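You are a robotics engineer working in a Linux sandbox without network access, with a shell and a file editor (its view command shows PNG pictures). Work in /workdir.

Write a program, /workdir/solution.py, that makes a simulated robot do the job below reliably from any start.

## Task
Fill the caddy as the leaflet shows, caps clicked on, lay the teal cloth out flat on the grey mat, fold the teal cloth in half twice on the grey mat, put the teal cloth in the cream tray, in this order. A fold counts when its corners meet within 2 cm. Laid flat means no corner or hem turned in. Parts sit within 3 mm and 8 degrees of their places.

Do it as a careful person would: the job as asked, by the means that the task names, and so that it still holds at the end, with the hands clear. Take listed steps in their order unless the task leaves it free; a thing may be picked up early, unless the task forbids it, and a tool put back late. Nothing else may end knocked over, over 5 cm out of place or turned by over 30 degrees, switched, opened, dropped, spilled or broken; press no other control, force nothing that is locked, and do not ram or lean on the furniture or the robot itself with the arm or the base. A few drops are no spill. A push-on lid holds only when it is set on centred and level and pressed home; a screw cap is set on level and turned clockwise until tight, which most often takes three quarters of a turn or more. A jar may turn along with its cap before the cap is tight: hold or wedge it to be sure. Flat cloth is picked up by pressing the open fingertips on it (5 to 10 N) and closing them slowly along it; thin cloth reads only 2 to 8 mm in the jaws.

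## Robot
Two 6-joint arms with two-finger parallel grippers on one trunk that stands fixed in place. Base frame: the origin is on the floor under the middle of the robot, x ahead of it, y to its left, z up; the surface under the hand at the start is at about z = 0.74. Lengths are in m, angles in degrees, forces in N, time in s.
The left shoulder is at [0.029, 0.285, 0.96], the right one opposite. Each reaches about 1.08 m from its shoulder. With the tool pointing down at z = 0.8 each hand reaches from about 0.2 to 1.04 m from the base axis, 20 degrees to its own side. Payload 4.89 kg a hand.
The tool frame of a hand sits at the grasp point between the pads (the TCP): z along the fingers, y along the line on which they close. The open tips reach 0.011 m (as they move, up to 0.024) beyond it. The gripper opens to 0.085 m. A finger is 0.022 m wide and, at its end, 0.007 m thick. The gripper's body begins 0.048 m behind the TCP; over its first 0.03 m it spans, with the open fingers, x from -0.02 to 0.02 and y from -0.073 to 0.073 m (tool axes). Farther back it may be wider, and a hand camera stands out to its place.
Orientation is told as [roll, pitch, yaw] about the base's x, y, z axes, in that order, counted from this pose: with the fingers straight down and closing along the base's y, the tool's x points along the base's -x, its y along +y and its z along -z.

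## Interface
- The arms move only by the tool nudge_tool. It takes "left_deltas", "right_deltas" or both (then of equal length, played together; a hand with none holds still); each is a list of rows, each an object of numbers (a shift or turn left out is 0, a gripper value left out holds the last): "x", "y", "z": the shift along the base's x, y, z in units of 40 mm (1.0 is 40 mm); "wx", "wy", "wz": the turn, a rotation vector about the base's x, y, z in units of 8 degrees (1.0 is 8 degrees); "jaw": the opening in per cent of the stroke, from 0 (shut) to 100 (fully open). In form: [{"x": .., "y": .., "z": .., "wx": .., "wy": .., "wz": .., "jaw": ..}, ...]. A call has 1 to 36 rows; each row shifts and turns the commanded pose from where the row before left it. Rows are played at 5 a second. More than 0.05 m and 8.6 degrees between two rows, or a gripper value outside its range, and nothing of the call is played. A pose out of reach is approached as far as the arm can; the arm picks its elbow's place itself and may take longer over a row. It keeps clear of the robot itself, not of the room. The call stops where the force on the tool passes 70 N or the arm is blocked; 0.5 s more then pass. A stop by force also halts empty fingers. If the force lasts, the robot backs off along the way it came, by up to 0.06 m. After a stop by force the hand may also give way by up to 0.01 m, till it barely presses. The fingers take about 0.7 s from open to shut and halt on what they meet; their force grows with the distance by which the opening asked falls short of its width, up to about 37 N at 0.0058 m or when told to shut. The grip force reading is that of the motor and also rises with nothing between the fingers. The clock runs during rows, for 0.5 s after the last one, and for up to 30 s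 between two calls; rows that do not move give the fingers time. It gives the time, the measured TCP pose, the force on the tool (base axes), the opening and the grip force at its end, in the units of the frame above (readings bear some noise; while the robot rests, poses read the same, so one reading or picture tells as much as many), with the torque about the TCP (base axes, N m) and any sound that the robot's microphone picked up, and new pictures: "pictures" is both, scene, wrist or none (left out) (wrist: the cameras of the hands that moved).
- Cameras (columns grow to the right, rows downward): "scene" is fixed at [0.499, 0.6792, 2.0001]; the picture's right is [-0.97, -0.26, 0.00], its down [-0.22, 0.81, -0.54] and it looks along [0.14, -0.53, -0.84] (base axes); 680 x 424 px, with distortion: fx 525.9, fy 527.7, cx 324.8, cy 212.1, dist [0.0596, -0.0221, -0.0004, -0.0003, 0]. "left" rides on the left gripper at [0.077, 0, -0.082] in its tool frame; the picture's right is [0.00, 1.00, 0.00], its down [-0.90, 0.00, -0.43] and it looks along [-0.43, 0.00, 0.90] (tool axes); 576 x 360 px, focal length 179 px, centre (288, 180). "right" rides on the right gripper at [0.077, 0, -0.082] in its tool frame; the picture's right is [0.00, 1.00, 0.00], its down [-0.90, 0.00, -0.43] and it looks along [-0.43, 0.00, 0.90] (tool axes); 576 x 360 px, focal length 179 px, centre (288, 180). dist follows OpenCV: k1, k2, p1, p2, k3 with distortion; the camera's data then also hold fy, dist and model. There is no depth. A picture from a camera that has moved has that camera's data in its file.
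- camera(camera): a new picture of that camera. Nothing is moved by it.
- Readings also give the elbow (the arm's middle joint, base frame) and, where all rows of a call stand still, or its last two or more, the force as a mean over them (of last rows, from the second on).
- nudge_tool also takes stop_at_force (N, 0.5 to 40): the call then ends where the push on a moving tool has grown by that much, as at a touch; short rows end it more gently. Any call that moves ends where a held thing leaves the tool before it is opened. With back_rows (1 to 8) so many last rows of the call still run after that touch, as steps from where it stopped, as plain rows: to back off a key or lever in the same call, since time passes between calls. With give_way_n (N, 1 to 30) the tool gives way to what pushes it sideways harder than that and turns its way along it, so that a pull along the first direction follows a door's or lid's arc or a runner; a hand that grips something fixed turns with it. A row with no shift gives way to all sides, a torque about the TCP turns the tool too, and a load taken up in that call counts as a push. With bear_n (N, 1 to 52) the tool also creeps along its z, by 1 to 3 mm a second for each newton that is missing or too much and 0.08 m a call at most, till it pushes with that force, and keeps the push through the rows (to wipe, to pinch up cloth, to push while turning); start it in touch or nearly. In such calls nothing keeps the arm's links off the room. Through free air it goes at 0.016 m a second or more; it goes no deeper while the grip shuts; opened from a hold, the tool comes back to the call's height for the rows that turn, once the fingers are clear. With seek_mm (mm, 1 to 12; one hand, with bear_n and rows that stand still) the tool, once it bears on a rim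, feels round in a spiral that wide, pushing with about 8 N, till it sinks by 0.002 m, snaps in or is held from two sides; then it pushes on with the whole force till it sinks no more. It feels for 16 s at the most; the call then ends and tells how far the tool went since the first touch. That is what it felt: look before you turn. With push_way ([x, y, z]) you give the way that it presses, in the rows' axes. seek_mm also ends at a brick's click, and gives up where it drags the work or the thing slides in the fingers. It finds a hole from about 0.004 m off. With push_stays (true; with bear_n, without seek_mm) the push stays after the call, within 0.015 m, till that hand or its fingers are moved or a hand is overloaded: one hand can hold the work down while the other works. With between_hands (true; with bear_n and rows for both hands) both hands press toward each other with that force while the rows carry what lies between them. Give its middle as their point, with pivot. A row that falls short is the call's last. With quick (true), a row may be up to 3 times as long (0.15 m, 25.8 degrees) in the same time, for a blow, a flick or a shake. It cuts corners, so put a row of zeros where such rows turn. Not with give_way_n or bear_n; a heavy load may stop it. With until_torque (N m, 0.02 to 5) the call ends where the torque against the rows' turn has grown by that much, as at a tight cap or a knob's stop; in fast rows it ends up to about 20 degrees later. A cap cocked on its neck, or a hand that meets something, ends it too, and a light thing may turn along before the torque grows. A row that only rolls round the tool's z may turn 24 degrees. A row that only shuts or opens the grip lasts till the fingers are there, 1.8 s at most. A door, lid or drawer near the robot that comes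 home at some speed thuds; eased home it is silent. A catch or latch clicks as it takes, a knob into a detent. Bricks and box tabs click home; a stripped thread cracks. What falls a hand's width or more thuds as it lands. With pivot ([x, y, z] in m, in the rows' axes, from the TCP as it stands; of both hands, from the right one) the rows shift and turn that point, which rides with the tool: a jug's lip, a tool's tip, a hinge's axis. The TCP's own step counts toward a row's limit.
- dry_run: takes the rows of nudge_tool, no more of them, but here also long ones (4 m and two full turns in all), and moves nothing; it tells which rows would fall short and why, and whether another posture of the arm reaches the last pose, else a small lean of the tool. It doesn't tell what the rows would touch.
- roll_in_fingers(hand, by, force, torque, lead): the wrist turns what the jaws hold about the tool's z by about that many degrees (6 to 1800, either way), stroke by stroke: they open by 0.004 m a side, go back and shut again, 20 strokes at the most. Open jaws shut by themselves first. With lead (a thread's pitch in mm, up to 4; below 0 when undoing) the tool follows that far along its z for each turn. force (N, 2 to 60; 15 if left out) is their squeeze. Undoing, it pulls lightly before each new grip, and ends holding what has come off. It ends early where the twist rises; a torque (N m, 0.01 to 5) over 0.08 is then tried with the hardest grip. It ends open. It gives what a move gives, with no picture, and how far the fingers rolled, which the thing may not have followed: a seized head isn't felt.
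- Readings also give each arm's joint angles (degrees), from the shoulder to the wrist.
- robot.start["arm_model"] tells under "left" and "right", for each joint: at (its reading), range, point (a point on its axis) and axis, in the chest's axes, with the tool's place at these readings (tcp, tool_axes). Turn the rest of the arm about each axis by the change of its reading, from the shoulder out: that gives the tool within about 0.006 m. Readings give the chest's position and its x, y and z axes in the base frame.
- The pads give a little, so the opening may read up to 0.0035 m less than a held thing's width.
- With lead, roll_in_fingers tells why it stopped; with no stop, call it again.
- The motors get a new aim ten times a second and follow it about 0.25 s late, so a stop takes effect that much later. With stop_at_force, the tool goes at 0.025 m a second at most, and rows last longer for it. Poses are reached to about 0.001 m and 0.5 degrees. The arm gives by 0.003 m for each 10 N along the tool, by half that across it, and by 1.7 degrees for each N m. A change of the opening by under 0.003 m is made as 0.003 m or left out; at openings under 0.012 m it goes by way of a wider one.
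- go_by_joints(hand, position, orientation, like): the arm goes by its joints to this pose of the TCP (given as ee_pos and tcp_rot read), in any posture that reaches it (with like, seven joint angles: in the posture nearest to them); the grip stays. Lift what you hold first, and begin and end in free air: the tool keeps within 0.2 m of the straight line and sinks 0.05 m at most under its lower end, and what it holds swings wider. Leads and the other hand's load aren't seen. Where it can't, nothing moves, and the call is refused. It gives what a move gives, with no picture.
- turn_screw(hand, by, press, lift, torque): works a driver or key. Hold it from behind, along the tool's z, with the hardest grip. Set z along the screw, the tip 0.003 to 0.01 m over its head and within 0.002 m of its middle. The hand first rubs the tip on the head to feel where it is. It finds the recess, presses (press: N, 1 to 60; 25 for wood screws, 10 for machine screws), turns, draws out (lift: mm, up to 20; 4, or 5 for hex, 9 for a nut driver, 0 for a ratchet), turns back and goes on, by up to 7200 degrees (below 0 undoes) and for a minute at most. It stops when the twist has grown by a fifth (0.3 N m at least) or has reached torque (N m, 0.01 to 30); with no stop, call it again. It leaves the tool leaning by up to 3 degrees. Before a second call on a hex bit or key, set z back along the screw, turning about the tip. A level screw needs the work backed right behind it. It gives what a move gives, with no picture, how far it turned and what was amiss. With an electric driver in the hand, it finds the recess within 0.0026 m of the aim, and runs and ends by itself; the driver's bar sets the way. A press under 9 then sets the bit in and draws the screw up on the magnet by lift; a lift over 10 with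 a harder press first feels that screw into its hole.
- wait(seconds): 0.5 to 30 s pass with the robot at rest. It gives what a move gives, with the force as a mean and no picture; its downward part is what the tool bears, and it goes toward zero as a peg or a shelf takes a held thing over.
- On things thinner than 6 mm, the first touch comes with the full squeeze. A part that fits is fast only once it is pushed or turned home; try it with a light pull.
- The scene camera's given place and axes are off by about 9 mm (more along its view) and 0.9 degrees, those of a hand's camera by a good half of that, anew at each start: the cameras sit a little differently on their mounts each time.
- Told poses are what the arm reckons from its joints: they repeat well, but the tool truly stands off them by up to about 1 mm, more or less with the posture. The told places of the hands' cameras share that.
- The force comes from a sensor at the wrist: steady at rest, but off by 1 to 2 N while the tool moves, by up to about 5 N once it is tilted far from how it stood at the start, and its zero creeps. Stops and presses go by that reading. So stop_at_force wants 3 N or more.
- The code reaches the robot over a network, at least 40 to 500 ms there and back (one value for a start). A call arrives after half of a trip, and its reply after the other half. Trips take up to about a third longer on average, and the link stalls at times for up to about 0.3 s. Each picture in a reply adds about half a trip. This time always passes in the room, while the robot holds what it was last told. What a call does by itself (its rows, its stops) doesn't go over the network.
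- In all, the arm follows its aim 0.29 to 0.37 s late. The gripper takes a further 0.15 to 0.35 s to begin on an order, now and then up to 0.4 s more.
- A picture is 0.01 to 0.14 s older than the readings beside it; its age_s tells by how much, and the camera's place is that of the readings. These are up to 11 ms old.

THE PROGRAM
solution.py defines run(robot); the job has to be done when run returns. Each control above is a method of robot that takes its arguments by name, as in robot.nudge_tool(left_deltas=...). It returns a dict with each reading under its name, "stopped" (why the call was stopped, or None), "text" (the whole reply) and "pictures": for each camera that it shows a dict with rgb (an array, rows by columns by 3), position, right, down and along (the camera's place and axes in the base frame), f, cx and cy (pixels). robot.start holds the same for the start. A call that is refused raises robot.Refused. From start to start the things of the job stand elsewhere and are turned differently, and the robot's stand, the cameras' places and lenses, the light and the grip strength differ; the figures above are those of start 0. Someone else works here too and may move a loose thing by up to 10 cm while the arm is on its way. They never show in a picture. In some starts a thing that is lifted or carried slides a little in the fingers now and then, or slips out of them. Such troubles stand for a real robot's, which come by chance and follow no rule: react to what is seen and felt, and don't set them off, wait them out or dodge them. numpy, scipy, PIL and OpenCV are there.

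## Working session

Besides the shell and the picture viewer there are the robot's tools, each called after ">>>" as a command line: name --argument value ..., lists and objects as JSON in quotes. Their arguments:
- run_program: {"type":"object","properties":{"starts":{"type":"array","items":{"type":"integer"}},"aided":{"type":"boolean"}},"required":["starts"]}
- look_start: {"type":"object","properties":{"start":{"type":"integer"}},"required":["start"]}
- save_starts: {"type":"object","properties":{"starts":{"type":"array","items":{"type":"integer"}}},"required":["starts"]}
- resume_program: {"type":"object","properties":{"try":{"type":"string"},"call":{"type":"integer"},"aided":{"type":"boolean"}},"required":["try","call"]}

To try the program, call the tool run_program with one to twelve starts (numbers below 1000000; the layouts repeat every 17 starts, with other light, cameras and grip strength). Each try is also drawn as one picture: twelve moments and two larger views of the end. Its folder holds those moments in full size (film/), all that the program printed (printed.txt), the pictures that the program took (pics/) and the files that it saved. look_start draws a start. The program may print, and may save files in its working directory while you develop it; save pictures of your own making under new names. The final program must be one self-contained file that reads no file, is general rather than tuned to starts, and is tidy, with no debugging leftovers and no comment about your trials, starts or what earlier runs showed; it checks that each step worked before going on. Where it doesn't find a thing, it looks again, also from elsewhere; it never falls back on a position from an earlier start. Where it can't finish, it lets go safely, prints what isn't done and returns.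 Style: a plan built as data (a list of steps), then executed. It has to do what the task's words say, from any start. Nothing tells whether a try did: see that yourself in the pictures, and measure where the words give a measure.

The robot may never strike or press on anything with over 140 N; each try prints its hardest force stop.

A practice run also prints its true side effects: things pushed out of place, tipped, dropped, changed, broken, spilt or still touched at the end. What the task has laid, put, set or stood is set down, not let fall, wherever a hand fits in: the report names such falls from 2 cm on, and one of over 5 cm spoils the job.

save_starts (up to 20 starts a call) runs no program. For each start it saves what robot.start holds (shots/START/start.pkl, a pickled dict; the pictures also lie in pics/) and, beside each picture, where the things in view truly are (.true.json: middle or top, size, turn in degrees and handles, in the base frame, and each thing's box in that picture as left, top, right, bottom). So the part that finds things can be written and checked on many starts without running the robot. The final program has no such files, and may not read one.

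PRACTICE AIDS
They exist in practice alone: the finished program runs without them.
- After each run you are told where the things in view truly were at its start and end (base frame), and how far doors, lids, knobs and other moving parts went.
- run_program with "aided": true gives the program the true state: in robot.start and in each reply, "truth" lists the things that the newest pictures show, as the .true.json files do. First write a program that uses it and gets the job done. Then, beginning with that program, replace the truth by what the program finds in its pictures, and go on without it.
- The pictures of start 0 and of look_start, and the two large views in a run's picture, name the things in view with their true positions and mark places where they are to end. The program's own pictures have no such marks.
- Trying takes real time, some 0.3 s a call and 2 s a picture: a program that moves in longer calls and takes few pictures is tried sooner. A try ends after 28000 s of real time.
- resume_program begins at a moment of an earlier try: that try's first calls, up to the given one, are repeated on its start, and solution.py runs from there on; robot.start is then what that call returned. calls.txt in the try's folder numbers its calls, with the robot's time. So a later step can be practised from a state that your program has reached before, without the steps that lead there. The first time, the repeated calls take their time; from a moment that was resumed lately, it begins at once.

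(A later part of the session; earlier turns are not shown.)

```bash
cd /workdir && cat dev/j_fold.py dev/k_tray.py dev/x_h2.py dev/x_g2.py dev/x_all.py dev/x_util.py
```

```text
# ---------------------------------------------------------------- folding the cloth

SPLAY = 30
TURN = 60
STRIP_AHEAD = -0.018
BARED = 0.007
SPRING_BACK = np.array([0.0025, 0.001])
INSIDE_HEM, INSIDE_FOLD = 0.002, 0.004


def facing(angle, splay=0.0, tilt=0.0):
    """Tool axes for two hands that hold a fold between them: cameras outward, fingers closing across the fold."""
    return {hand: turn(at(heading(angle + 90), 0) * -tilt) @ down(angle - 90 * SIDE[hand],
                                                                  -SIDE[hand] * splay * heading(angle + 90))
            for hand in HANDS}


def fold_along(place, spots, gap, splay, angle, end, trailing):
    """Lifts the cloth by the line between two spots, so that it hangs doubled, and lays it down facing this way
    with that line at the given end. It comes to lie ahead of that line if trailing is 1, behind it if it is -1."""
    middle, width = sum(spots.values()) / 2, dist(*spots.values())
    first, way = bearing(spots["left"] - spots["right"]) - 90, trailing * heading(angle)
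    place.fly(LOW_TRAVEL_Z, **abreast(place, middle, first, 0.26, 0.11, facing(first, splay)))
    pinch_both(place, {hand: (spots[hand], axes) for hand, axes in facing(first, splay).items()}, gap)
    if splay: wide(place, 'f2')  #DEV
    start = end + 0.19 * way
    carry(place, abreast(place, middle, first, width, 0.165, facing(first, splay)),
          *(abreast(place, middle + share * (start - middle), first + share * (angle - first), width, 0.16,
                    facing(first + share * (angle - first), splay)) for share in (0.5, 1.0)), step=0.02, still=1)
    if splay: wide(place, 'f2'); errors(angle); note('HANG', np.round(1000 * (truth()[:, :2] - tips_of(place.rig, opener(place))[:2]) @ frame(angle)).astype(int).tolist())  #DEV
    low = 0.008 + splay / 6000
    way_down = ((0.19, 0.14, 0), (0.125, 0.105, 0), (0.035, 0.03, 20 - splay / 2), (0.02, low, 30 - splay / 2),
                (0.0, low, 30 - splay / 2))
    stations = [abreast(place, end + away * way, angle, width, height, facing(angle, splay, trailing * tilt))
                for away, height, tilt in way_down]
    sweep(place, stations[:3], step=0.015)
    sweep(place, stations[3:], step=0.008, still=1)
    release(place, *HANDS, gap=0.026)


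def bared_widths(views, outline, first, last, out):
    """How wide the lower layer shows along the edge that lies this way from a line inside the outline.

    The upper layer's hem is traced as a smooth line by the shade that it casts here and there."""
    steps = np.arange(0.0, 0.025, 0.0005)
    edges = np.array([outline.edge(xy, out) for xy in np.linspace(first, last, int(dist(first, last) / 0.002))])
    edges = ndimage.gaussian_filter1d(edges, 1.5, axis=0, mode="nearest")
    contrast, weights = 0.0, 1e-9
    for view in views:
        inner, outer = (view.project(lifted(edges[:, None] - (steps[:, None] + s) * out, CLOTH_Z)) for s in (0.001, -0.001))
        weight = view.sees(inner) / np.linalg.norm(lifted(edges, CLOTH_Z) - view.origin, axis=1)[:, None] ** 4
        contrast = contrast + weight * np.log((view.sample(inner)[..., 1] + 1) / (view.sample(outer)[..., 1] + 1))
        weights = weights + weight
    contrast = ndimage.uniform_filter1d(contrast / weights, 3, axis=0)
    score = np.clip(contrast - np.where(steps < 0.0035, 0.06, 0.035), 0, 0.2) - 0.3 * steps + 0.008 * (steps == 0)
    bend = 0.03 * ((steps[:, None] - steps) / 0.0005) ** 2
    totals = [score[0]]
    for row in score[1:]:
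        totals.append(row + (totals[-1] - bend).max(1))
    line = [np.argmax(totals[-1])]
    for total in totals[-2::-1]:
        line.append(np.argmax(total - bend[line[-1]]))
    return steps[line[::-1]]


def look_down_on(place, xy, angle):
    """Views of both hands from close by, in which a line through this point, across the way they face, is not hidden."""
    poses = abreast(place, xy, angle, 0.23, 0.085, facing(angle))
    place.fly(0.84, 2, **{hand: pose._replace(gap=STROKE) for hand, pose in poses.items()})
    views = [place.rig.look(hand) for hand in HANDS]
    outline = see_cloth(views, around(xy))
    if outline is None or outline.depth(xy)[0] < 0:
        raise Lost("the cloth isn't where it was laid")
    return views, outline


def middle_of_edge(outline, quad, way):
    return quad.centre + way * np.mean([(outline.edge(quad.point(0, v), way) - quad.centre) @ way
                                        for v in np.linspace(-0.15, 0.15, 7)])


class Strip:
    """The cloth folded once, its open edge ahead, and how far its lower layer shows there and at the two ends."""

    def __init__(self, place, centre, angle):
        views, outline = look_down_on(place, centre + 0.05 * heading(angle), angle)
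        self.quad = quad = Quad(outline, angle)
        if not -0.005 < quad.length - CLOTH_SIDE / 2 < 0.02 or abs(quad.width - CLOTH_SIDE) > 0.03:
            raise Lost("the first fold is askew")
        out, left = heading(quad.yaw), heading(quad.yaw + 90)

        stretches = np.array_split(bared_widths(views, outline, quad.point(0.3, 0.9), quad.point(0.3, -0.9), out), 5)
        self.bared, self.bared_middle = dict(left=stretches[0].mean(), right=stretches[-1].mean()), stretches[2].mean()
        self.ends = {hand: bared_widths(views, outline, quad.point(0.8, 0.6 * SIDE[hand]), quad.point(0.0, 0.6 * SIDE[hand]),
                                        SIDE[hand] * left)[:8].mean() for hand in HANDS}
        self.hem = middle_of_edge(outline, quad, out)
        self.fold = middle_of_edge(outline, quad, -out)  #DEV
        note('strip', quad.sides, round(quad.yaw, 1), 'bared', np.array([self.bared['left'], self.bared_middle, self.bared['right']]) * 1000, 'ends', np.array([*self.ends.values()]) * 1000)  #DEV
        show('bare', outline, [self.hem, self.fold], place.spot(-.02, 0), 0.2); errors(quad.yaw)  #DEV

    def slides(self):
        """How each hand is to slide the upper layer, ahead and left, for an even seam to show."""
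        middle = (self.bared_middle if self.bared_middle > 0.0015 else -0.001) - BARED
        askew = np.clip(0.45 * (self.bared["left"] - self.bared["right"]), -0.01, 0.01)
        left = (self.ends["left"] - self.ends["right"]) / (1 + (min(self.ends.values()) > 0.002))
        return {hand: np.array([middle + SIDE[hand] * askew, left]) for hand in HANDS}


def slide_layer(place, angle, spots, slides):
    """Presses on the upper layer and slides it, ahead and left, by a little more than it springs back."""
    rig = place.rig
    press_on(place, {hand: (xy, facing(angle)[hand]) for hand, xy in spots.items()}, 0.06, 7)
    rig.move(0.003, 2, dict(bear_n=7, push_way=DOWNWARD),
             **{hand: Pose(rig.position(hand) + at(frame(angle) @ (slide + np.clip(slide, -SPRING_BACK, SPRING_BACK)), 0))
                for hand, slide in slides.items()})
    rise(place, spots, 0.03)


def fold_turn(place):
    """How the first fold is turned, so that the hand that is nearer to the mat has the farther way."""
    return place.mat.yaw + (TURN if place.mat.centre[1] < 0.03 else -TURN)


def opener(place):
    """The hand on whose side the open edge lies after the first fold."""
    return "left" if fold_turn(place) > place.mat.yaw else "right"


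def fold_once(place):
    flat = Quad(overview(place), place.mat.yaw)
    spots = {hand: flat.point(0.03, SIDE[hand] * (1 - 0.04 / flat.width)) for hand in HANDS}
    angle = fold_turn(place)
    fold_along(place, spots, 0.04, 0, angle, place.spot(STRIP_AHEAD, 0.0) - 0.075 * heading(angle), 1)


def line_up_layers(place):
    """Slides the upper layer square on the lower one. A seam of that stays bare, since a pinch takes only the layers
    that the finger tips lie on."""
    strip = Strip(place, place.spot(STRIP_AHEAD, 0.0), fold_turn(place))
    for count in range(6):
        slides, quad = strip.slides(), strip.quad
        if -0.001 < strip.bared_middle - BARED < 0.002 and (count > 2 or np.abs([*slides.values()]).max() < 0.003):
            return strip
        note('slides', slides)  #DEV
        spots = {hand: quad.point(0.2, 0) + SIDE[hand] * 0.1 * heading(quad.yaw + 90) for hand in HANDS}
        slide_layer(place, quad.yaw, spots, slides)
        strip = Strip(place, quad.centre, quad.yaw)
    raise Lost("the layers don't slide on each other")


def fold_again(place):
    strip = line_up_layers(place)
    quad, half_finger = strip.quad, 0.011 * np.cos(np.radians(SPLAY))
    out = heading(quad.yaw)
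    fold = middle_of_edge(look_down_on(place, quad.centre - 0.05 * out, quad.yaw)[1], quad, -out)
    note('foldedge', round(1000 * (fold - strip.fold) @ out, 1), round(1000 * dist(fold, strip.hem), 1))  #DEV
    spots = {opener(place): strip.hem - (INSIDE_HEM + half_finger) * out,
             OTHER[opener(place)]: fold + (INSIDE_FOLD + half_finger) * out}
    ahead = np.clip(0.87 - place.mat.centre[0], 0.0, 0.04)
    fold_along(place, {hand: spots[hand] for hand in HANDS}, 0.046, SPLAY, place.mat.yaw, place.spot(ahead, 0.0), -1)
    folded_twice(place)


def folded_twice(place):
    """The outline and the edges of the cloth, if it lies there as a square of half its side."""
    outline = overview(place)
    quad = Quad(outline, place.mat.yaw)
    note('quad', quad.sides, round(quad.ragged, 4), quad.lacks, round(quad.skew, 1), round(quad.yaw), quad.centre - place.mat.centre)  #DEV
    show('fold2', outline, quad.corners, None, 0.12); errors(place.mat.yaw)  #DEV
    if np.abs(quad.sides - CLOTH_SIDE / 2).max() > 0.025:
        raise Lost("the second fold is askew")
    return outline, quad


# ---------------------------------------------------------------- putting the cloth in the tray

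TRAY_SIDE, TRAY_RIM_Z = 0.21, TABLE_Z + 0.022
TOW_LENGTH = 0.09
BEARER = "left"


def see_tray(views, grid):
    image = overhead(views, grid, "cream", (TABLE_Z + TRAY_RIM_Z) / 2)
    centre, yaw, contrast = square_search(grid, image, TRAY_SIDE, 0.015)
    see_tray.contrast = contrast  #DEV
    return Square(centre, yaw) if contrast > 0.4 else None


def find_tray(place):
    views = []
    for ahead, left, z in ((0.06, 0.3, 0.98), (0.02, 0.45, 1.0), (-0.1, 0.36, 1.05), (0.0, 0.1, 1.05)):
        views.append(place.look_from(BEARER, place.hover(BEARER, place.spot(ahead, left), z)))
        tray = see_tray(views, place.grid(0.003))
        if tray and len(views) > 1:
            note('tray', tray, see_tray.contrast, SPY.truth.get('cream tray'))  #DEV
            return tray
    raise Failed("the cream tray is not to be seen")


def towing(start, first, end, last):
    """Points along a smooth way that sets out and ends facing so, and how a cloth that is drawn along it by its edge
    faces at each."""
    t = np.linspace(0, 1, 200)[:, None]
    line = ((1 - t) ** 3 * start + 3 * (1 - t) ** 2 * t * (start + 0.1 * heading(first))
            + 3 * (1 - t) * t ** 2 * (end - 0.33 * heading(last)) + t ** 3 * end)
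    tail, angles = start - TOW_LENGTH * heading(first), [first]
    for xy in line:
        angles.append(angles[-1] + wrap(bearing(xy - tail) - angles[-1]))
        tail = xy - TOW_LENGTH * heading(angles[-1])
    return list(zip(line, angles[1:]))[4::5]


def put_in_tray(place):
    """Takes the folded cloth by its last fold and draws it over the tray's rim, so that it never hangs open."""
    rig, tray = place.rig, find_tray(place)

    def inside(left):
        return tray.centre + frame(tray.yaw) @ [-0.005, left]

    axes = rig.leaning(BEARER, [at(inside(left) - [0.012, 0], MAT_Z + 0.08) for left in (-0.2, 0.05)], down(tray.yaw), True)

    def tool(angle):
        return turn(at(heading(angle + 90), 0) * 2) @ turn((angle - 90 - tray.yaw) * UP) @ axes

    for more in (0.0, 0.004, 0.008):
        outline, quad = folded_twice(place)
        out = heading(quad.yaw)
        place.fly(**{OTHER[BEARER]: aside(place, OTHER[BEARER])})
        if scoop(place, BEARER, outline.edge(quad.centre, out), out, tool(quad.yaw), 0.036 + more):
            break
    else:
        raise Lost("the folded cloth can't be taken")
    handpics(place, 'pin'); errors(quad.yaw)  #DEV
    stations = []
    for xy, angle in towing(tips_of(rig, BEARER)[:2], quad.yaw, inside(0.055), tray.yaw + 90):
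        left = (xy - tray.centre) @ heading(tray.yaw + 90)
        height = np.interp(left, [-0.2, -0.14, -0.06, 0.05], [0.035, 0.06, 0.05, 0.014])
        stations.append({BEARER: tips_over(place, BEARER, xy, height, tool(angle))})
    for first in range(0, len(stations), 10):
        sweep(place, stations[first:first + 10], still=1)
        rig.look('scene'); errors(bearing(rig.position(BEARER)[:2] - truth()[:, :2].mean(0))); note('TOW')  #DEV
    release(place, BEARER, gap=0.04)
    place.tray, place.tool = tray, tool(tray.yaw + 90)  #DEV

    outline = look_at_cloth(place, BEARER, tray.centre - [0.06, 0], 0.97)
    quad = Quad(outline, tray.yaw)
    note('intray', quad.sides, round(quad.ragged, 4), np.abs((outline.points - tray.centre) @ frame(tray.yaw)).max(0))  #DEV
    show('tray', outline); errors(tray.yaw + 90); scenepic(place, 'end', xy=tray.centre)  #DEV
    if np.abs((outline.points - tray.centre) @ frame(tray.yaw)).max() > TRAY_SIDE / 2 + 0.01:
        raise Lost("the cloth doesn't lie within the tray")
    if np.abs(quad.sides - CLOTH_SIDE / 2).max() > 0.03:
        raise Lost("the cloth has come unfolded")


def facing2(angle,splays,tilt=0.0): return {h:facing(angle,splays[h],tilt)[h] for h in HANDS}
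def trial(place,v):
    rig=place.rig; op=opener(place); cl=OTHER[op]
    strip=Strip(place,place.spot(STRIP_AHEAD,0.0),fold_turn(place))
    quad=strip.quad; out=heading(quad.yaw)
    splays={op:v.get('so',30),cl:v.get('sc',30)}; half={h:0.011*np.cos(np.radians(s)) for h,s in splays.items()}
    fold=middle_of_edge(look_down_on(place,quad.centre-0.05*out,quad.yaw)[1],quad,-out)
    spots={op:strip.hem-(v.get('io',2)/1000+half[op])*out,cl:fold+(v.get('ic',4)/1000+half[cl])*out}
    first=bearing(spots['left']-spots['right'])-90
    spots={h:spots[h]+v.get('xo' if h==op else 'xc',0)/1000*heading(first) for h in HANDS}
    L=Layers(place,quad,first)
    angle=place.mat.yaw; end=place.spot(np.clip(0.87-place.mat.centre[0],0.0,0.04),0.0); way=-heading(angle)
    middle,width=sum(spots.values())/2,dist(*spots.values())
    place.fly(LOW_TRAVEL_Z,**abreast(place,middle,first,0.26,0.11,facing2(first,splays)))
    grips={h:(spots[h],a) for h,a in facing2(first,splays).items()}; gap=v.get('gap',46)/1000; force=v.get('force',8)
    press_on(place,grips,gap,force); wide(place,'f2'); note('PRESS',[(np.round(1000*tips_of(rig,h)[2],1),rig.force(h)) for h in (op,cl)])
    for _ in range(4):
        now = max(0.013, *map(rig.gap, grips))
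        rows = [{"jaw": float(100 * g / STROKE)} for g in np.linspace(now, 0.013, 2 + int(max(now - 0.02, 0) / v.get('dg',.006)))[1:]]
        if rig.play({hand: rows for hand in grips}, bear_n=force, push_way=DOWNWARD): break
    lift_grip(place,grips); wide(place,'f2')
    start=end+0.19*way
    carry(place,abreast(place,middle,first,width,0.165,facing2(first,splays)),
          *(abreast(place,middle+s*(start-middle),first+s*(angle-first),width,0.16,facing2(first+s*(angle-first),splays)) for s in (0.5,1.0)),step=0.02,still=1)
    def rel(tag): L.say(tag,ref=tips_of(rig,op)[:2]+[0,SIDE[op]*half[op]])
    rel('hang'); wide(place,'f2')
    low=.013
    st=[abreast(place,end+a*way,angle,width,h,facing2(angle,splays,-t)) for a,h,t in ((0.19,0.14,0),(0.125,0.105,0),(0.035,0.03,5),(0.02,low,15),(0.0,low,15))]
    sweep(place,st[:3],step=0.015); sweep(place,st[3:],step=0.008,still=1)
    L.ref=tips_of(rig,op)[:2]+[0,SIDE[op]*half[op]]
    release(place,*HANDS,gap=0.026)
    mid=end-.07*heading(angle); vs,o=look_down_on(place,mid-.05*heading(angle),angle); show('pk',o,[],mid,.11); L.say('free',False)
    print(open('log.txt').read().split('LAY')[-1].strip())
def run(robot):
    global CLOTHLOG
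    CLOTHLOG=False
    v=variant(); place=resume(robot,'050_start%d'%v['s']); fake_caddy(place)
    trial(place,v)
def packet_closeups(place,name='cu'):
    c=truth()[:,:2].mean(0); h=opener(place); place.fly(**{OTHER[h]:aside(place,OTHER[h])})
    closeup(place,h,c,name,0,.80,back=.03)
    place.fly(**{h:aside(place,h)})
def run(robot):
    global CLOTHLOG
    CLOTHLOG=False
    place=Workplace(robot); rig=place.rig
    get_bearings(place); fake_caddy(place); limit(place,680)
    try:
        lay_flat(place); note('DONE lay_flat',rig.reply['time']); del place.fly
        for step in (fold_once,fold_again,packet_closeups,put_in_tray):
            step(place); note('DONE',step.__name__,rig.reply['time'])
    except (TimeUp,Lost) as e: note('END',repr(e))
def run(robot):
    global CLOTHLOG; CLOTHLOG=False
    place=Workplace(robot); rig=place.rig
    get_bearings(place)
    try:
        measure_caddy(place)
        for f,t in [(set_in_socket,t) for t in BOTTLES.values()]+[(put_cap_on,c) for c in CAPS]+[(set_in_socket,t) for t in TOOLS]:
            try: f(place,t)
            except Failed as e: note('FAILED',e); print(e)
        check_caddy(place)
    except Exception: note('CRASH',_tb.format_exc()); print('caddy crash')
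    note('DONE caddy',rig.reply['time'])
    limit(place,rig.reply['time']+800)
    for again in range(2):
        try:
            for step in (lay_flat,fold_once,fold_again,put_in_tray):
                step(place); note('DONE',step.__name__,rig.reply['time'])
            break
        except Lost as e: note('END',repr(e)); print(e); let_cloth_go(place)
        except (TimeUp,Failed) as e: note('END',repr(e)); print(repr(e)); break
def truth(): return np.array(SPY.truth['teal cloth']['own_corners'])
def held(place):
    if 'teal cloth' not in SPY.truth: return None
    c=truth()-MAT_Z*UP; out={}
    for h in HANDS:
        if place.rig.gap(h)<.01:
            d=np.linalg.norm(c-tips_of(place.rig,h),axis=1); out[h[0]]=(int(d.argmin()),int(d.min()*1000))
    return out
def handpics(place,name):
    ims=[np.clip(place.rig.look(h).raw[90:290,188:388,::-1],0,255).astype(np.uint8) for h in HANDS]
    keep(name,np.vstack([cv2.resize(i,(400,400))[100:300] for i in ims]))
def scenepic(place,name,z=.8,xy=None):
    v=place.rig.look('scene'); u,w=v.project(at(place.spot(0,0) if xy is None else xy,z)).astype(int)
    keep(name,cv2.resize(np.clip(v.raw[max(w-100,0):w+100,max(u-100,0):u+100,::-1],0,255).astype(np.uint8),(400,400),interpolation=cv2.INTER_CUBIC))
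def crop(place,h,name,label=''):
    im=cv2.resize(np.clip(place.rig.look(h).raw[100:280,198:378,::-1],0,255).astype(np.uint8),(400,400),interpolation=cv2.INTER_CUBIC)
    cv2.putText(im,label,(2,394),0,.7,(255,255,0),2); keep(name,im)
def status(place,name):
    o=overview(place); show(name,o,[],place.spot(-.02,0)); return o
def plough(place,h,edge,out,gap,lean0,lean1,fixed,force=8,outside=.004,about=0,tilt=0):
    """outer finger's pad starts `outside` beyond the edge; fixed=1: inner finger stays, 0: symmetric"""
    rig=place.rig; yaw=closing_along(out,about)
    def pose(g,lean):
        ax=turn(at(out,0)*tilt)@down(yaw,-lean*out); s=np.sign(ax[:2,1]@out)
        pad=edge+(outside-(gap-g)*(1+fixed)/2)*out
        tip=at(pad,MAT_Z)+.007*np.sin(np.radians(lean))*UP+.011*abs(ax[2,0])*UP
        return Pose(tip-s*ax[:,1]*g/2-tip_reach(g)*ax[:,2],ax,g)
    p=pose(gap,lean0)
    place.fly(LOW_TRAVEL_Z,**{h:p._replace(position=p.position+.035*UP)})
    rig.shift(.015,1,**{h:p._replace(position=p.position+.006*UP)})
    rig.play({h:[{}]*5},bear_n=force,push_way=DOWNWARD)
    dz=rig.position(h)[2]-p.position[2]; note('press',round(dz*1000,1),rig.force(h),rig.reply[h+'_moment'])
    path=[pose(g,l) for g,l in zip(np.linspace(gap,0,11)[1:],np.linspace(lean0,lean1,11)[1:])]
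    path=[q._replace(position=at(q.position,rig.position(h)[2]+q.position[2]-p.position[2])) for q in path]
    rig.go(h,*path,still=2,bear_n=force,push_way=DOWNWARD)
    rig.shift(.008,2,**{h:Pose(rig.position(h)+.016*UP,gap=0.0)})
    return rig.gap(h)
def errors(angle):
    c=truth(); loc=(c[:,:2]-c[:,:2].mean(0))@frame(angle)
    note('ERR',[(int(round(1000*a)),int(round(1000*b)),round(1000*(z-MAT_Z),1)) for (a,b),z in zip(loc,c[:,2])])
def hang(place,name):
    place.rig.look('scene'); c=truth()-MAT_Z*UP; hs=[h for h in HANDS if place.rig.gap(h)<.012]
    note('hang',name,np.round(1000*(tips_of(place.rig,hs[0])[2]-c[:,2])).astype(int) if hs else None,[int(1000*dist(c[i],c[j])) for i,j in ((0,1),(1,2),(2,3),(3,0),(0,2),(1,3))])
class TimeUp(Exception): pass
def limit(place,seconds):
    fly=place.fly
    def capped(*a,**k):
        if place.rig.reply['time']>seconds: raise TimeUp()
        return fly(*a,**k)
    place.fly=capped

def true_thing(thing):
    n={'putty pot':'cleaning putty pot'}.get(thing.name,thing.name.replace(' cap',' bottle cap'))
    return SPY.truth.get(n)
def off(thing,xy):
    t=true_thing(thing)
    return None if t is None or xy is None else np.round((np.array(xy[:2])-t['centre'][:2])*1000,1)
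def true_of(thing):
    t=true_thing(thing); return t and (t['centre'],t['tilt'],t['foot_top_z'][0])
def inhand(rig,thing):
    t=true_thing(thing); return t and (np.round(rig.axes(WORKER).T@(np.array(t['centre'])-rig.position(WORKER))*1000,1),t['tilt'])
def corner_state(place,name):
    place.rig.look('scene'); c=truth()
    note('STATE',name,np.round((c[:,2]-MAT_Z)*1000).astype(int),[int(1000*dist(c[i,:2],c[j,:2])) for i,j in ((0,1),(1,2),(2,3),(3,0),(0,2),(1,3))])
    return c
def closeup(place,h,xy,name,yaw=0,z=.8,lean=(0,0),back=.0):
    ax=down(yaw,lean)
    v=place.look_from(h,Pose(at(xy+back*heading(yaw),z),place.rig.leaning(h,at(xy,z),ax),STROKE),.84)
    u,w=v.project(at(xy,MAT_Z)).astype(int); r=60
    im=np.clip(v.raw[max(w-r,0):w+r,max(u-r,0):u+r,::-1],0,255).astype(np.uint8)
    keep(name,cv2.resize(im,(400,400),interpolation=cv2.INTER_CUBIC))

def fake_caddy(place):
    place.caddy=Caddy(place.spot(.083,-.34),place.mat.yaw); place.placed={t:SOCKET_FLOOR_Z for t in [*BOTTLES.values(),*TOOLS]}
def variant():
    q=open('/workdir/queue.txt').read().split('\n'); open('/workdir/queue.txt','w').write('\n'.join(q[1:])); note('VARIANT',q[0]); return eval('dict('+q[0]+')')
def wide(place,name):
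    for h in HANDS:
        keep(name,cv2.resize(np.clip(place.rig.look(h).raw[20:300,148:428,::-1],0,255).astype(np.uint8),(400,400),interpolation=cv2.INTER_CUBIC))
class Layers:
    """truth of the four corners, bottom to top, as (ahead, outward, z) from a reference point"""
    def __init__(s,place,quad,first):
        c=truth(); s.place=place; s.side=SIDE[opener(place)]
        ahead=np.argsort(c[:,:2]@heading(first)); top,bottom=ahead[:2],ahead[2:]
        key=lambda k:c[k,:2]@heading(quad.yaw)
        s.order=[*sorted(bottom,key=key),*sorted(top,key=key)[::-1]]; s.ref=np.zeros(2)
    def xy(s): return truth()[s.order][:,:2]
    def say(s,tag,look=True,ref=None):
        if look: s.place.rig.look('scene')
        c=truth()[s.order]; loc=(c[:,:2]-(s.ref if ref is None else ref))@frame(s.place.mat.yaw)*[1,s.side]
        sp=max(dist(a,b) for a in c for b in c)
        note('LAY',f'{tag:7}',' | '.join(f'{1000*a:4.0f} {1000*b:3.0f} {1000*(z-MAT_Z):2.0f}' for (a,b),z in zip(loc,c[:,2])),f' s{1000*sp:.0f}')
```

```bash
cd /workdir && cat dev/e_room.py dev/devlog.py t_sum.py t_cz.py
```

```text
# ---------------------------------------------------------------- the workplace

TRAVEL_Z = 0.93


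class Workplace:
    """The robot and what it knows of the table."""

    def __init__(self, robot):
        self.rig = Rig(robot)
        self.mat = self.table = self.caddy = self.tray = None
        self.standing = {}
        self.placed = {}

    def spot(self, ahead, left):
        """A point of the table, counted from the middle of the mat."""
        return self.mat.centre + frame(self.mat.yaw) @ [ahead, left]

    def grid(self, cell):
        corners = np.array([self.spot(x, y) for x in (self.table.low[0], self.table.high[0])
                            for y in (self.table.low[1], self.table.high[1])])
        return Grid(corners.min(0), corners.max(0), cell)

    def hover(self, hand, xy, z, yaw=0.0, gap=STROKE, lean=(0.0, 0.0)):
        return Pose(at(xy, z), self.rig.leaning(hand, at(xy, z), down(yaw, lean)), gap)

    def travel(self, hand, pose, height=TRAVEL_Z):
        """The way to a pose over everything that stands on the table."""
        here, goal = self.rig.position(hand), pose.position
        if dist(here[:2], goal[:2]) < 0.01:
            return [pose]
        way = []
        if here[2] < height - 0.01:
            way.append(Pose(at(here, height), self.rig.leaning(hand, at(here, height), self.rig.axes(hand))))
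        if goal[2] < height - 0.01:
            way.append(Pose(at(goal, height), self.rig.leaning(hand, at(goal, height), pose.axes), pose.gap))
        return way + [pose]

    def fly(self, height=TRAVEL_Z, still=0, **poses):
        for _ in range(3):
            paths = {hand: self.travel(hand, pose, height) for hand, pose in poses.items()}
            if self.rig.move(still=still, **paths) or not self.rig.felt_leave():
                return

    def look_from(self, hand, pose, height=TRAVEL_Z):
        self.fly(height, 1, **{hand: pose})
        return self.rig.look(hand)

    def parked(self, hand, gap=STROKE):
        return self.hover(hand, self.spot(-0.17, 0.38 * SIDE[hand]), 1.0, gap=gap)


def get_bearings(place):
    """Finds the mat and the table, and learns on the mat's edges how the hand cameras sit."""
    rig = place.rig
    views = [rig.view(name, picture) for name, picture in rig.robot.start["pictures"].items()]
    for ahead in (0.45, 0.6, 0.7):
        place.mat = find_mat(views)
        if place.mat:
            break
        rig.move(still=1, **{hand: place.hover(hand, (ahead, 0.25 * SIDE[hand]), 1.1) for hand in HANDS})
        views = [rig.look(name) for name in rig.cameras]
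    if not place.mat:
        raise Failed("the grey mat is not to be seen")

    views, mats = {hand: [] for hand in HANDS}, {}
    for shift in (0.0, 0.03, -0.04):
        for ahead, out, z, yaw, lean in ((-0.04, 0.17, 1.0, 0, 0), (-0.04, 0.17, 0.94, 75, 0), (0.0, 0.17, 0.89, 0, -20),
                                         (-0.04, 0.17, 0.94, -75, 0), (-0.1, 0.3, 0.98, 0, -10)):
            rig.move(still=2, **{hand: place.hover(hand, place.spot(ahead + shift, out * SIDE[hand]), z, yaw * SIDE[hand],
                                                   lean=(lean, 0)) for hand in HANDS})
            for hand in HANDS:
                views[hand].append(rig.look(hand))
        place.mat = find_mat(views["left"] + views["right"]) or place.mat
        mats = {hand: calibrate(rig.cameras[hand], views[hand], place.mat) for hand in HANDS}
        if all(mats.values()):
            place.mat = Square(*np.array([np.mean(values, 0) for values in zip(*mats.values())], object))
            place.table = find_table(views["left"] + views["right"], place.mat)
            note(place.mat, place.table[1:], [rig.cameras[h].mount for h in HANDS])  #DEV
            return
    raise Failed("the hand cameras can't be lined up on the mat")



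import pickle as _pickle, time as _time, traceback as _tb, builtins as _bi, sys as _sys
class _Spy:
    def __init__(s, robot):
        s._r=robot; s.start=robot.start; s.Refused=robot.Refused; s.n=0; s.f=open('log.pkl','wb'); s.t=open('log.txt','w'); s.truth={}
        s._put(('start',{},robot.start))
    def _put(s,e):
        name,k,r=e; r=dict(r)
        for t in r.get('truth',[]): s.truth[t['name']+('_top' if 'top' in t else '')]=t
        if r.get('pictures'):
            r['pictures']={c:{**{a:b for a,b in p.items() if a!='rgb'},'png':cv2.imencode('.png',np.asarray(p['rgb']))[1]} for c,p in r['pictures'].items()}
        _pickle.dump((name,k,r),s.f); s.f.flush()
    def note(s,*a):
        with np.printoptions(precision=4,suppress=True): _bi.print('#',s.n,*a,file=s.t,flush=True)
    def __getattr__(s,name):
        fn=getattr(s._r,name)
        def call(**k):
            r=fn(**k); s.n+=1; s._put((name,k,r))
            who=_sys._getframe(1); names=[]
            while who and len(names)<7: names.append(who.f_code.co_name); who=who.f_back
            names=[n for n in names if n not in('play','move','go','look','run','_run','<module>','<listcomp>','<genexpr>')][:2]
            line=f"{s.n} {r.get('time','')} {name[:5]} {'<'.join(names)} {k.get('camera','')}"
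            for h in('left','right'):
                if h+'_deltas' in k or (name=='wait'): line+=f" {h[0].upper()} {r[h+'_ee_pos']} {r[h+'_tcp_rot']} F{r.get(h+'_mean force',r[h+'_contact_force'])} g{r[h+'_finger_gap']} {r[h+'_grasp_force']}"
            known=('time','left_','right_','chest','left joints','right joints','taken')
            line+=' '+' | '.join(l.replace('the force on the tool changed by as much as was asked; the commanded pose now lies on the row','TOUCH@').split('@')[0][:150] for l in r['text'].split('\n') if not l.startswith(known+('stops so far','hardest')))
            c=[t for t in r.get('truth',[]) if t['name']=='teal cloth']
            if c and CLOTHLOG: line+=f"\n      cloth {c[0]['own_corners']} {c[0]['lies_open']} {c[0]['top_z']}"
            _bi.print(line,file=s.t,flush=True)
            return r
        return call
CLOTHLOG=True
SPY=None
def note(*a):
    if SPY: SPY.note(*a)
    else: _bi.print(*a)
def keep(name,img):
    if SPY: cv2.imwrite(f'{SPY.n:04d}_{name}.png',img)
_run=run
def run(robot):
    global SPY
    SPY=_Spy(robot); t=_time.time()
    try: _run(SPY)
    except Exception: note(_tb.format_exc()); _bi.print('CRASH',_tb.format_exc()[-400:])
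    _bi.print('real',round(_time.time()-t))
def resume(robot, folder):
    import os
    L=[]
    with open('/workdir/runs/'+folder+'/log.pkl','rb') as f:
        while len(L)<60:
            try: e=_pickle.load(f)
            except Exception: break
            for p in (e[2].get('pictures') or {}).values():
                if 'png' in p: p['rgb']=cv2.imdecode(p.pop('png'),1)
            L.append(e)
    class Fake:
        start=L[0][2]; n=0
        def __getattr__(s,name):
            def call(**k):
                s.n+=1; return L[s.n][2]
            return call
    place=Workplace(Fake()); get_bearings(place)
    place.rig.robot=robot; place.rig.reply=robot.wait(seconds=0.5)
    return place
def cloth_truth(place,name='scene'):
    place.rig.look(name); t=SPY.truth['teal cloth']; return np.array(t['own_corners'])
import re,glob,sys,numpy as np,itertools
def spread(line):
    c=np.array([[float(v) for v in m] for m in re.findall(r'\((-?\d+), (-?\d+), (?:np.float64\()?(-?[\d.]+)',line)])
    return int(max(np.linalg.norm(a-b) for a,b in itertools.combinations(c,2)))
for f in sorted(glob.glob(f'/workdir/runs/{sys.argv[1]}_*/log.txt')):
    out=[]; last=''; t0=0
    for l in open(f):
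        if not l.startswith('# '): continue
        w=l.split(); k=w[2]
        if k=='DONE': out.append(f"[{w[3].replace('lay_','').replace('fold_','').replace('put_in_','')} #{w[1]} {float(w[4])-t0:.0f}s]"); t0=float(w[4])
        elif k=='TRUE':
            last=w[3]
            if last=='laid': out.append(w[5])
            if last=='heap': out.append('H')
            if last=='hem': out.append('h')
            if last=='trail': out.append('t')
            if last=='bare': out.append('b')
        elif k=='TAUTEN': out.append('T')
        elif k in('LOST','END','FAILED','SLIP'): out.append('!'+w[1]+' '+' '.join(w[3:])[:34]+'!')
        elif k=='ERR' and last in('fold2','tray'): out.append(f'{last[0]}{spread(l)}')
    print(f.split('start')[1][:-8],' '.join(out))
import re,glob,sys,numpy as np
for run in sys.argv[1:]:
  for f in sorted(glob.glob(f'/workdir/runs/{run}_*/log.txt')):
    L=[l for l in open(f) if l.startswith('# ')]
    k=[i for i,l in enumerate(L) if 'DONE lay_flat' in l]
    if not k: continue
    k=k[0]; z=lambda l: np.array(re.findall(r'\[([-\d ]+)\]',l)[-1].split(),int)
    flat=[l for l in L[:k] if 'TRUE laid' in l]; curl=[l.split()[3:] for l in L[:k] if ' curl ' in l][-2:]
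    bare=[l for l in L[k:] if 'TRUE bare' in l]; err=[l for l in L[k:] if ' ERR ' in l]
    f2=[l for l in L[k:] if 'TRUE fold2' in l]
    if not bare: continue
    c=np.array([[float(v) for v in m] for m in re.findall(r'\((-?\d+), (-?\d+), (?:np.float64\()?(-?[\d.]+)',err[len(bare)-1])])
    s=''
    for sg in (1,-1):
        a,b=sorted(np.flatnonzero(c[:,1]*sg>0),key=lambda i:c[i,0])
        s+=f" | up z {z(flat[-1])[a]:2}>{z(bare[0])[a]:2}>{c[a,2]:2.0f} low {z(flat[-1])[b]:2}>{c[b,2]:2.0f} d({c[a,0]-c[b,0]:3.0f},{sg*(c[a,1]-c[b,1]):3.0f})"
    print(f.split('start')[1][:-8],s,' est',[(h[0],e,t) for h,e,t in curl])
```

```bash
cd /workdir && cat dev/f_caddy.py
```

```text
# ---------------------------------------------------------------- filling the caddy

WORKER = "right"
CAMERA_BEHIND = 0.077
JAW_ROOM = 0.016
SQUEEZE = 0.012
CAP_OVERLAP = 0.0105
LOOK_Z = 0.885
CARRY_HEIGHT = 0.025
TRIES = 7
# Rounds of places to look from: ahead and left of the middle of the mat, and height.
VANTAGES = (((-0.09, -0.2, 0.96), (-0.09, -0.37, 0.96), (-0.09, -0.53, 0.96), (0.04, -0.42, 0.97)),
            ((0.02, -0.2, 0.95), (-0.1, -0.05, 0.95), (-0.14, -0.29, 0.92), (-0.14, -0.46, 0.92), (0.03, -0.56, 0.95)),
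            ((0.0, -0.33, 0.92), (0.05, -0.08, 0.96), (-0.06, 0.08, 0.98)))


def survey(place, wanted=None, rounds=1, gap=STROKE):
    """Notes where the caddy and the loose parts stand; looks from more places till it has seen the wanted one."""
    grid, views = place.grid(0.002), []
    grid = Grid(grid.low, (grid.xy[-1, -1, 0], place.spot(0, 0.2)[1]), grid.cell)
    before_leaflet = (grid.xy - place.mat.centre) @ heading(place.mat.yaw) < 0.17
    for number, spots in enumerate(VANTAGES, 1):
        views += [place.look_from(WORKER, place.hover(WORKER, place.spot(x, y), z, gap=gap)) for x, y, z in spots]
        if number < rounds:
            continue
        place.caddy = place.caddy or find_caddy(views, grid)
        if place.caddy is None:
            continue
        allowed, place.standing = place.table.covers(grid.xy) & ~place.caddy.covers(grid.xy), {}
        for thing in PARTS:
            if thing not in place.placed:
                xy, quality = find_part(views, grid, thing, allowed & before_leaflet)
                if quality < 0.45 and number == len(VANTAGES):
                    xy, quality = find_part(views, grid, thing, allowed)
                    quality -= 0.25
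                note('survey', thing.name, xy, round(quality, 2), off(thing, xy))  #DEV
                if quality >= 0.45:
                    place.standing[thing] = xy
        if wanted is None or wanted in place.standing:
            return
    raise Failed(f"the {wanted.name if place.caddy and wanted else 'caddy'} is not to be seen")


def pitched(yaw, pitch):
    return down(yaw, pitch * heading(yaw))


def look_down_on(place, xy, yaw=0.0, gap=STROKE, z=LOOK_Z):
    """A picture with the camera right over the point, or as near to that as the arm reaches."""
    for offset in (CAMERA_BEHIND, 0.05, 0.02):
        pose = Pose(at(xy + offset * heading(yaw), z), down(yaw), gap)
        if place.rig.reaches(WORKER, pose.position, pose.axes):
            return place.look_from(WORKER, pose, z)
    return place.look_from(WORKER, place.hover(WORKER, xy, z, yaw, gap), z)


def measure_caddy(place, gap=STROKE, z=LOOK_Z):
    """Takes the caddy's exact place from a close view, and gives that view."""
    for tried in range(4):
        if place.caddy is None:
            survey(place, None, min(1 + tried // 2, len(VANTAGES)), gap)
        view = look_down_on(place, place.caddy.centre - [0.02 + 0.01 * tried, 0.0], gap=gap, z=z)
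        place.caddy = fit_caddy(view, place.caddy)
        if place.caddy:
            return view
    raise Failed("the caddy's sockets can't be made out")


def obstacles(place, but):
    """What stands on the table, as upright cylinders: place, radius and height."""
    feet = [(thing, xy, 0.0) for thing, xy in place.standing.items() if thing != but]
    feet += [(thing, place.caddy.socket(thing.socket), z - TABLE_Z) for thing, z in place.placed.items()]
    cylinders = [(xy, max(upper, lower) / 1000, raised + top / 1000)
                 for thing, xy, raised in feet for _, top, upper, _, lower in thing.bands]
    return cylinders + [(place.caddy.socket(colour), rim + 0.003, RIM_Z - TABLE_Z) for colour, (_, _, rim) in SOCKETS.items()]


def hand_boxes(grip, half_gap, pitch):
    """Fingers, links, body and camera of a hand with its tips at this height, as level boxes: the height of the
    underside, how far the middle lies behind the tips, and half the size."""
    sin, cos = np.sin(np.radians(pitch)), np.cos(np.radians(pitch))
    shapes = ((-0.004, 0.0, (0.012, half_gap + 0.014)), (0.034, 0.0, (0.02, half_gap + 0.032)),
              (0.07, 0.0, (0.03, 0.073)), (0.086, CAMERA_BEHIND, (0.025, 0.035)))
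    return [(grip + up * cos - (back + size[0] - 0.012) * sin, up * sin + back * cos, size) for up, back, size in shapes]


def clearance(xy, yaw, behind, size, spot, radius):
    outside = np.abs((spot - xy) @ frame(yaw) + [behind, 0.0]) - size
    return np.linalg.norm(np.maximum(outside, 0), axis=-1) + np.minimum(outside.max(-1), 0) - radius


def grasp_yaw(place, thing, xy, pitch):
    """The turn of the hand that keeps it farthest from the part's neighbours."""
    boxes, others = hand_boxes(thing.grip, thing.radius + JAW_ROOM / 2, pitch), obstacles(place, thing)

    def room(yaw):
        return min([0.015] + [clearance(xy, yaw, behind, size, spot, radius) for underside, behind, size in boxes
                              for spot, radius, top in others if top > underside]) - 2e-5 * abs(yaw)

    return max(np.arange(-90, 91, 7.5), key=room)


class Hold:
    """A part in the hand: where its foot is in the tool's axes, and where it was taken from."""

    def __init__(self, rig, thing, pitch, foot):
        self.rig, self.thing, self.pitch, self.origin, self.yaw = rig, thing, pitch, foot[:2], rig.yaw(WORKER)
        self.offset = rig.axes(WORKER).T @ (foot - rig.position(WORKER))

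    def foot(self):
        return self.rig.position(WORKER) + self.rig.axes(WORKER) @ self.offset

    def pose(self, xy, z, yaw):
        """The hand's pose that has the part upright with its foot there."""
        axes = pitched(yaw, self.pitch)
        return Pose(at(xy, z) - axes @ self.offset, axes)

    def firm(self):
        return 0.0015 - SQUEEZE < self.rig.gap(WORKER) - 2 * self.thing.radius < 0.003

    def sag(self, view):
        """How far the part has slid down in the fingers; the hold takes a clear slide into account."""
        slides = np.arange(0, self.thing.height - self.thing.grip, 0.002)
        fits = [match_part(view, self.thing, self.foot() - slide * UP, 2)[1] or 0.0 for slide in slides]
        note('sag', np.round(fits, 2)[:14], inhand(self.rig, self.thing))  #DEV
        slide = slides[np.argmax(fits)] if max(fits) > fits[0] + 0.06 else 0.0
        self.offset = self.offset - self.rig.axes(WORKER).T @ (slide * UP)
        return slide


def low_way(place, hold, goal, yaw):
    """Poses that take a held part to the goal round its neighbours rather than over them, so that it can't fall far."""
    thing, start, first_yaw = hold.thing, hold.foot()[:2], place.rig.yaw(WORKER)
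    grid = Grid(np.minimum(start, goal) - 0.12, np.maximum(start, goal) + [0.03, 0.12], 0.01)
    sag = min(CARRY_HEIGHT, 0.6 * (thing.height - thing.grip))
    boxes = [(0.01 - sag, 0.0, (0.9 * thing.radius,) * 2)] + hand_boxes(thing.grip, thing.radius, hold.pitch)
    height = np.full(grid.xy.shape[:2], CARRY_HEIGHT)
    for spot, radius, top in obstacles(place, thing):
        for underside, behind, size in boxes:
            for angle in np.linspace(first_yaw, yaw, 1 + int(abs(yaw - first_yaw) / 12 + 0.8)):
                near = clearance(grid.xy, angle, behind, size, spot, radius) < 0.012
                height[near] = np.maximum(height[near], top + 0.01 - underside)
    toll = 1 + 100 * (height - CARRY_HEIGHT) + 30 * ~place.table.covers(grid.xy, -0.04)
    cells, links = np.arange(height.size).reshape(height.shape), []
    for here, there in ((cells[1:], cells[:-1]), (cells[:, 1:], cells[:, :-1]),
                        (cells[1:, 1:], cells[:-1, :-1]), (cells[1:, :-1], cells[:-1, 1:])):
        length = dist(*grid.xy.reshape(-1, 2)[[here[0, 0], there[0, 0]]])
        links.append([length * (toll.flat[here.ravel()] + toll.flat[there.ravel()]), here.ravel(), there.ravel()])
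    costs, heres, theres = (np.concatenate(column) for column in zip(*links))
    first, last = (cells[tuple(np.round(grid.index(xy)).astype(int))] for xy in (start, goal))
    onward = dijkstra(sparse.coo_matrix((costs, (heres, theres)), (height.size,) * 2), False, last, True)[1]
    way = [first]
    while way[-1] != last:
        way.append(onward[way[-1]])
    points = [start, *grid.xy.reshape(-1, 2)[way[1:-1]], goal]
    heights = ndimage.grey_closing(height.flat[[first, *way[1:-1], last]], 7, mode="nearest")
    levels, yaws, poses = TABLE_Z + np.maximum(heights[:-1], heights[1:]), np.linspace(first_yaw, yaw, len(points)), []
    for k, level in enumerate(levels):
        if k == 0 or level != levels[k - 1]:
            poses.append(hold.pose(points[k], level, yaws[k]))
        poses.append(hold.pose(points[k + 1], level, yaws[k + 1]))
    note('way', len(points), np.round(heights * 1000).astype(int)[::2])  #DEV
    return poses


def locate(place, thing, pitch):
    """The foot of a loose part, from a close view, and the yaw at which to take it."""
    top_hides_colour = thing.bands[0][0] is None and thing.bands[0][4] > 5
    for rounds in (1, 1, 2, 2, 3):
        if thing not in place.standing:
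            survey(place, thing, rounds)
        xy = place.standing[thing]
        yaw = grasp_yaw(place, thing, xy, pitch)
        view = look_down_on(place, xy - 0.07 * top_hides_colour * heading(yaw), yaw, 2 * thing.radius + JAW_ROOM)
        foot, quality = fit_part(view, thing, at(xy, TABLE_Z), 14)
        note('pick', thing.name, yaw, foot, round(quality, 2), off(thing, foot))  #DEV
        if quality > 0.62:
            place.standing[thing] = foot[:2]
            return foot, grasp_yaw(place, thing, foot[:2], pitch)
        del place.standing[thing]
    raise Failed(f"the {thing.name} doesn't stand where it can be taken")


def lower(place, position, short):
    """Lowers the hand toward a point till it is held up, and on past a mere brush. Gives the height that is left."""
    rig = place.rig
    for _ in range(4):
        before = rig.position(WORKER)[2]
        rig.go(WORKER, Pose(position), step=0.004, stop_at_force=5)
        left = rig.position(WORKER)[2] - position[2]
        if left < short or before - rig.position(WORKER)[2] < 0.001:
            break
    return left


def let_go(place, thing):
    rig = place.rig
    rig.set_gap(**{WORKER: 2 * thing.radius + 0.009})
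    here = rig.position(WORKER)
    rig.shift(0.015, **{WORKER: Pose(here + (thing.height - thing.grip + 0.01) * UP)})
    rig.shift(**{WORKER: Pose(at(here, max(LOOK_Z, rig.position(WORKER)[2])))})


def stand_down(place, hold):
    """Sets the part down on the table where it is."""
    xy = hold.foot()[:2]
    lower(place, hold.pose(xy, TABLE_Z - 0.01, place.rig.yaw(WORKER)).position, 0.014)
    place.standing[hold.thing] = xy


def pick_up(place, thing, pitch):
    """Takes the part and lifts it off the table. Gives the hold, or None if the hand is empty."""
    rig = place.rig
    foot, yaw = locate(place, thing, pitch)
    axes, slant = pitched(yaw, pitch), np.radians(pitch)
    tips = foot + at(0.006 * np.tan(slant) * heading(yaw), thing.grip + 0.011 * np.sin(slant))
    grasp = tips - tip_reach(2 * thing.radius) * axes[:, 2]
    rig.go(WORKER, Pose(at(grasp, LOOK_Z), axes), Pose(grasp + (thing.height - thing.grip + 0.012) * UP), still=1)
    seen, quality = fit_part(rig.look(WORKER), thing, foot, 6)
    note('hover', (seen - foot) * 1000, round(quality, 2))  #DEV
    if quality < 0.5 or dist(seen, foot) > 0.005 or lower(place, grasp, 0.002) > 0.002:
        rig.go(WORKER, Pose(at(rig.position(WORKER), LOOK_Z)))
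        return None
    rig.go(WORKER, Pose(grasp, axes), still=1)
    hold = Hold(rig, thing, pitch, foot)
    rig.set_gap(**{WORKER: 2 * thing.radius - SQUEEZE})
    if hold.firm() and rig.go(WORKER, Pose(grasp + CARRY_HEIGHT * UP), step=0.01, still=1) and hold.firm():
        if hold.sag(rig.look(WORKER)) == 0:
            del place.standing[thing]
            return hold
        stand_down(place, hold)
    let_go(place, thing)
    return None


def pitch_for(place, thing):
    """How far the fingers must point forward for the arm to reach the part's place in the caddy."""
    xy = place.caddy.socket(thing.socket)
    for pitch in range(0, 45, 5):
        if place.rig.reaches(WORKER, at(xy + [0.004, 0], LOOK_Z + 0.01), pitched(place.caddy.yaw, pitch)):
            break
    return pitch


def bear(place, hold, xy, yaw):
    """Carries the part to over this point; False if it fell on the way."""
    place.rig.go(WORKER, *low_way(place, hold, xy, yaw), step=0.0145, still=1)
    if not hold.firm():
        note('SLIP', hold.foot())  #DEV
        place.standing[hold.thing] = hold.foot()[:2]
    return hold.firm()


def put_back(place, hold):
    if bear(place, hold, hold.origin, hold.yaw):
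        stand_down(place, hold)


def bring_over(place, hold, beside, z):
    """Brings the part's foot just over the height z at its socket, or that far beside the socket's middle.
    Gives that point; None if the part fell."""
    rig, socket = place.rig, hold.thing.socket
    for _ in range(3):
        if not bear(place, hold, place.caddy.socket(socket) + beside, place.caddy.yaw):
            return None
        view = rig.look(WORKER)
        hold.sag(view)
        caddy = fit_caddy(view, place.caddy)
        note('over', caddy and (caddy.socket(socket) - place.caddy.socket(socket)) * 1000, int(np.sum(np.abs(fit_caddy.fit.fun) < 0.0007)))  #DEV
        if caddy and dist(caddy.socket(socket), place.caddy.socket(socket)) < 0.003:
            break
        before = place.caddy.centre
        measure_caddy(place, None, LOOK_Z + hold.thing.grip)
        if dist(before, place.caddy.centre) < 0.003:
            rig.go(WORKER, Pose(at(hold.pose(place.caddy.socket(socket), z, 0.0).position, rig.position(WORKER)[2])))
            break
    xy = place.caddy.socket(socket) + beside
    for clear in (0.01, 0.006):
        rig.go(WORKER, hold.pose(xy, z + clear, place.caddy.yaw), step=0.015, still=1)
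    return xy if hold.firm() else None


def feel_in(place, hold, xy, z):
    """Lowers the part till its foot is at the height z, feeling for the way in if it catches. False if it finds none."""
    rig, home = place.rig, hold.pose(xy, z, place.caddy.yaw).position
    if lower(place, home - 0.006 * UP, 0.009) > 0.011:
        note('SNAG', (rig.position(WORKER) - home) * 1000)  #DEV
        rig.play({WORKER: [{}] * 3}, bear_n=8, seek_mm=4, push_way=DOWNWARD)
    note('seat', (rig.position(WORKER) - home) * 1000)  #DEV
    return rig.position(WORKER)[2] < home[2] + 0.007


def shows(place, view, thing, z):
    """Whether the view shows the part in its socket, with its foot at this height."""
    xy = place.caddy.socket(thing.socket)
    foot, quality = fit_part(view, thing, at(xy, z), 4)
    note('sits', thing.name, (foot[:2] - xy) * 1000, round(quality, 2), true_of(thing))  #DEV
    return quality > thing.match and dist(foot[:2], xy) < 0.006


def sits(place, thing, z):
    """Looks at the part's socket from above, and if that leaves a doubt, from two sides."""
    return shows(place, measure_caddy(place), thing, z) or any(
        shows(place, look_down_on(place, place.caddy.socket(thing.socket) + beside, z=LOOK_Z + 0.02), thing, z)
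        for beside in ([-0.12, 0.0], [-0.07, 0.1]))


def set_in_socket(place, thing):
    for _ in range(TRIES):
        hold = pick_up(place, thing, pitch_for(place, thing))
        if hold is None:
            continue
        xy = bring_over(place, hold, 0.0, RIM_Z)
        if xy is not None and not feel_in(place, hold, xy, SOCKET_FLOOR_Z):
            put_back(place, hold)
        let_go(place, thing)
        if sits(place, thing, SOCKET_FLOOR_Z):
            place.standing.pop(thing, None)
            place.placed[thing] = SOCKET_FLOOR_Z
            return
    raise Failed(f"the {thing.name} can't be put in")


def press_home(place, snaps):
    """Pushes down harder and harder till a cap has snapped on since this count of snaps."""
    rig = place.rig
    for force in (18, 26, 36):
        rig.play({WORKER: [{}] * 8}, bear_n=force, push_way=DOWNWARD)
        note('press', force, rig.snaps - snaps)  #DEV
        if rig.snaps > snaps:
            break
    rig.go(WORKER, Pose(rig.position(WORKER) + 0.002 * UP), step=0.003)


def put_cap_on(place, colour):
    rig, thing, host = place.rig, CAPS[colour], BOTTLES[colour]
    seat, snaps = SOCKET_FLOOR_Z + host.height - CAP_OVERLAP, place.rig.snaps
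    for _ in range(TRIES):
        view = look_down_on(place, place.caddy.socket(colour))
        neck, quality = fit_part(view, host, at(place.caddy.socket(colour), SOCKET_FLOOR_Z), 4)
        beside = neck[:2] - place.caddy.socket(colour)
        note('neck', beside * 1000, round(quality, 2), off(host, neck))  #DEV
        if quality < 0.55 or np.linalg.norm(beside) > 0.003:
            measure_caddy(place)
            continue
        hold = pick_up(place, thing, pitch_for(place, host))
        if hold is None:
            continue
        xy = bring_over(place, hold, beside, seat + CAP_OVERLAP)
        if xy is not None:
            if feel_in(place, hold, xy, seat):
                press_home(place, snaps)
            if rig.snaps == snaps and hold.firm():
                put_back(place, hold)
        let_go(place, thing)
        if sits(place, thing, seat):
            if rig.snaps == snaps:
                top = tips_over(place, WORKER, place.caddy.socket(colour), seat + thing.height - MAT_Z, down())
                place.fly(LOOK_Z, **{WORKER: Pose(top.position + 0.012 * UP, top.axes, 0.0)})
                lower(place, top.position - 0.005 * UP, 0.01)
                press_home(place, snaps)
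                let_go(place, thing)
            if rig.snaps > snaps:
                place.standing.pop(thing, None)
                place.placed[thing] = seat
                return
    raise Failed(f"the {thing.name} can't be clicked on")


def check_caddy(place):
    """Looks the filled caddy over, and puts back what has come out of it meanwhile."""
    views = [measure_caddy(place), look_down_on(place, place.caddy.centre - [0.14, 0.03], z=LOOK_Z + 0.02)]
    for thing in [*CAPS.values(), *TOOLS]:
        z = place.placed[thing]
        if not (any(shows(place, view, thing, z) for view in views) or sits(place, thing, z)):
            del place.placed[thing]
            if thing in TOOLS:
                set_in_socket(place, thing)
            else:
                put_cap_on(place, thing.socket)
```

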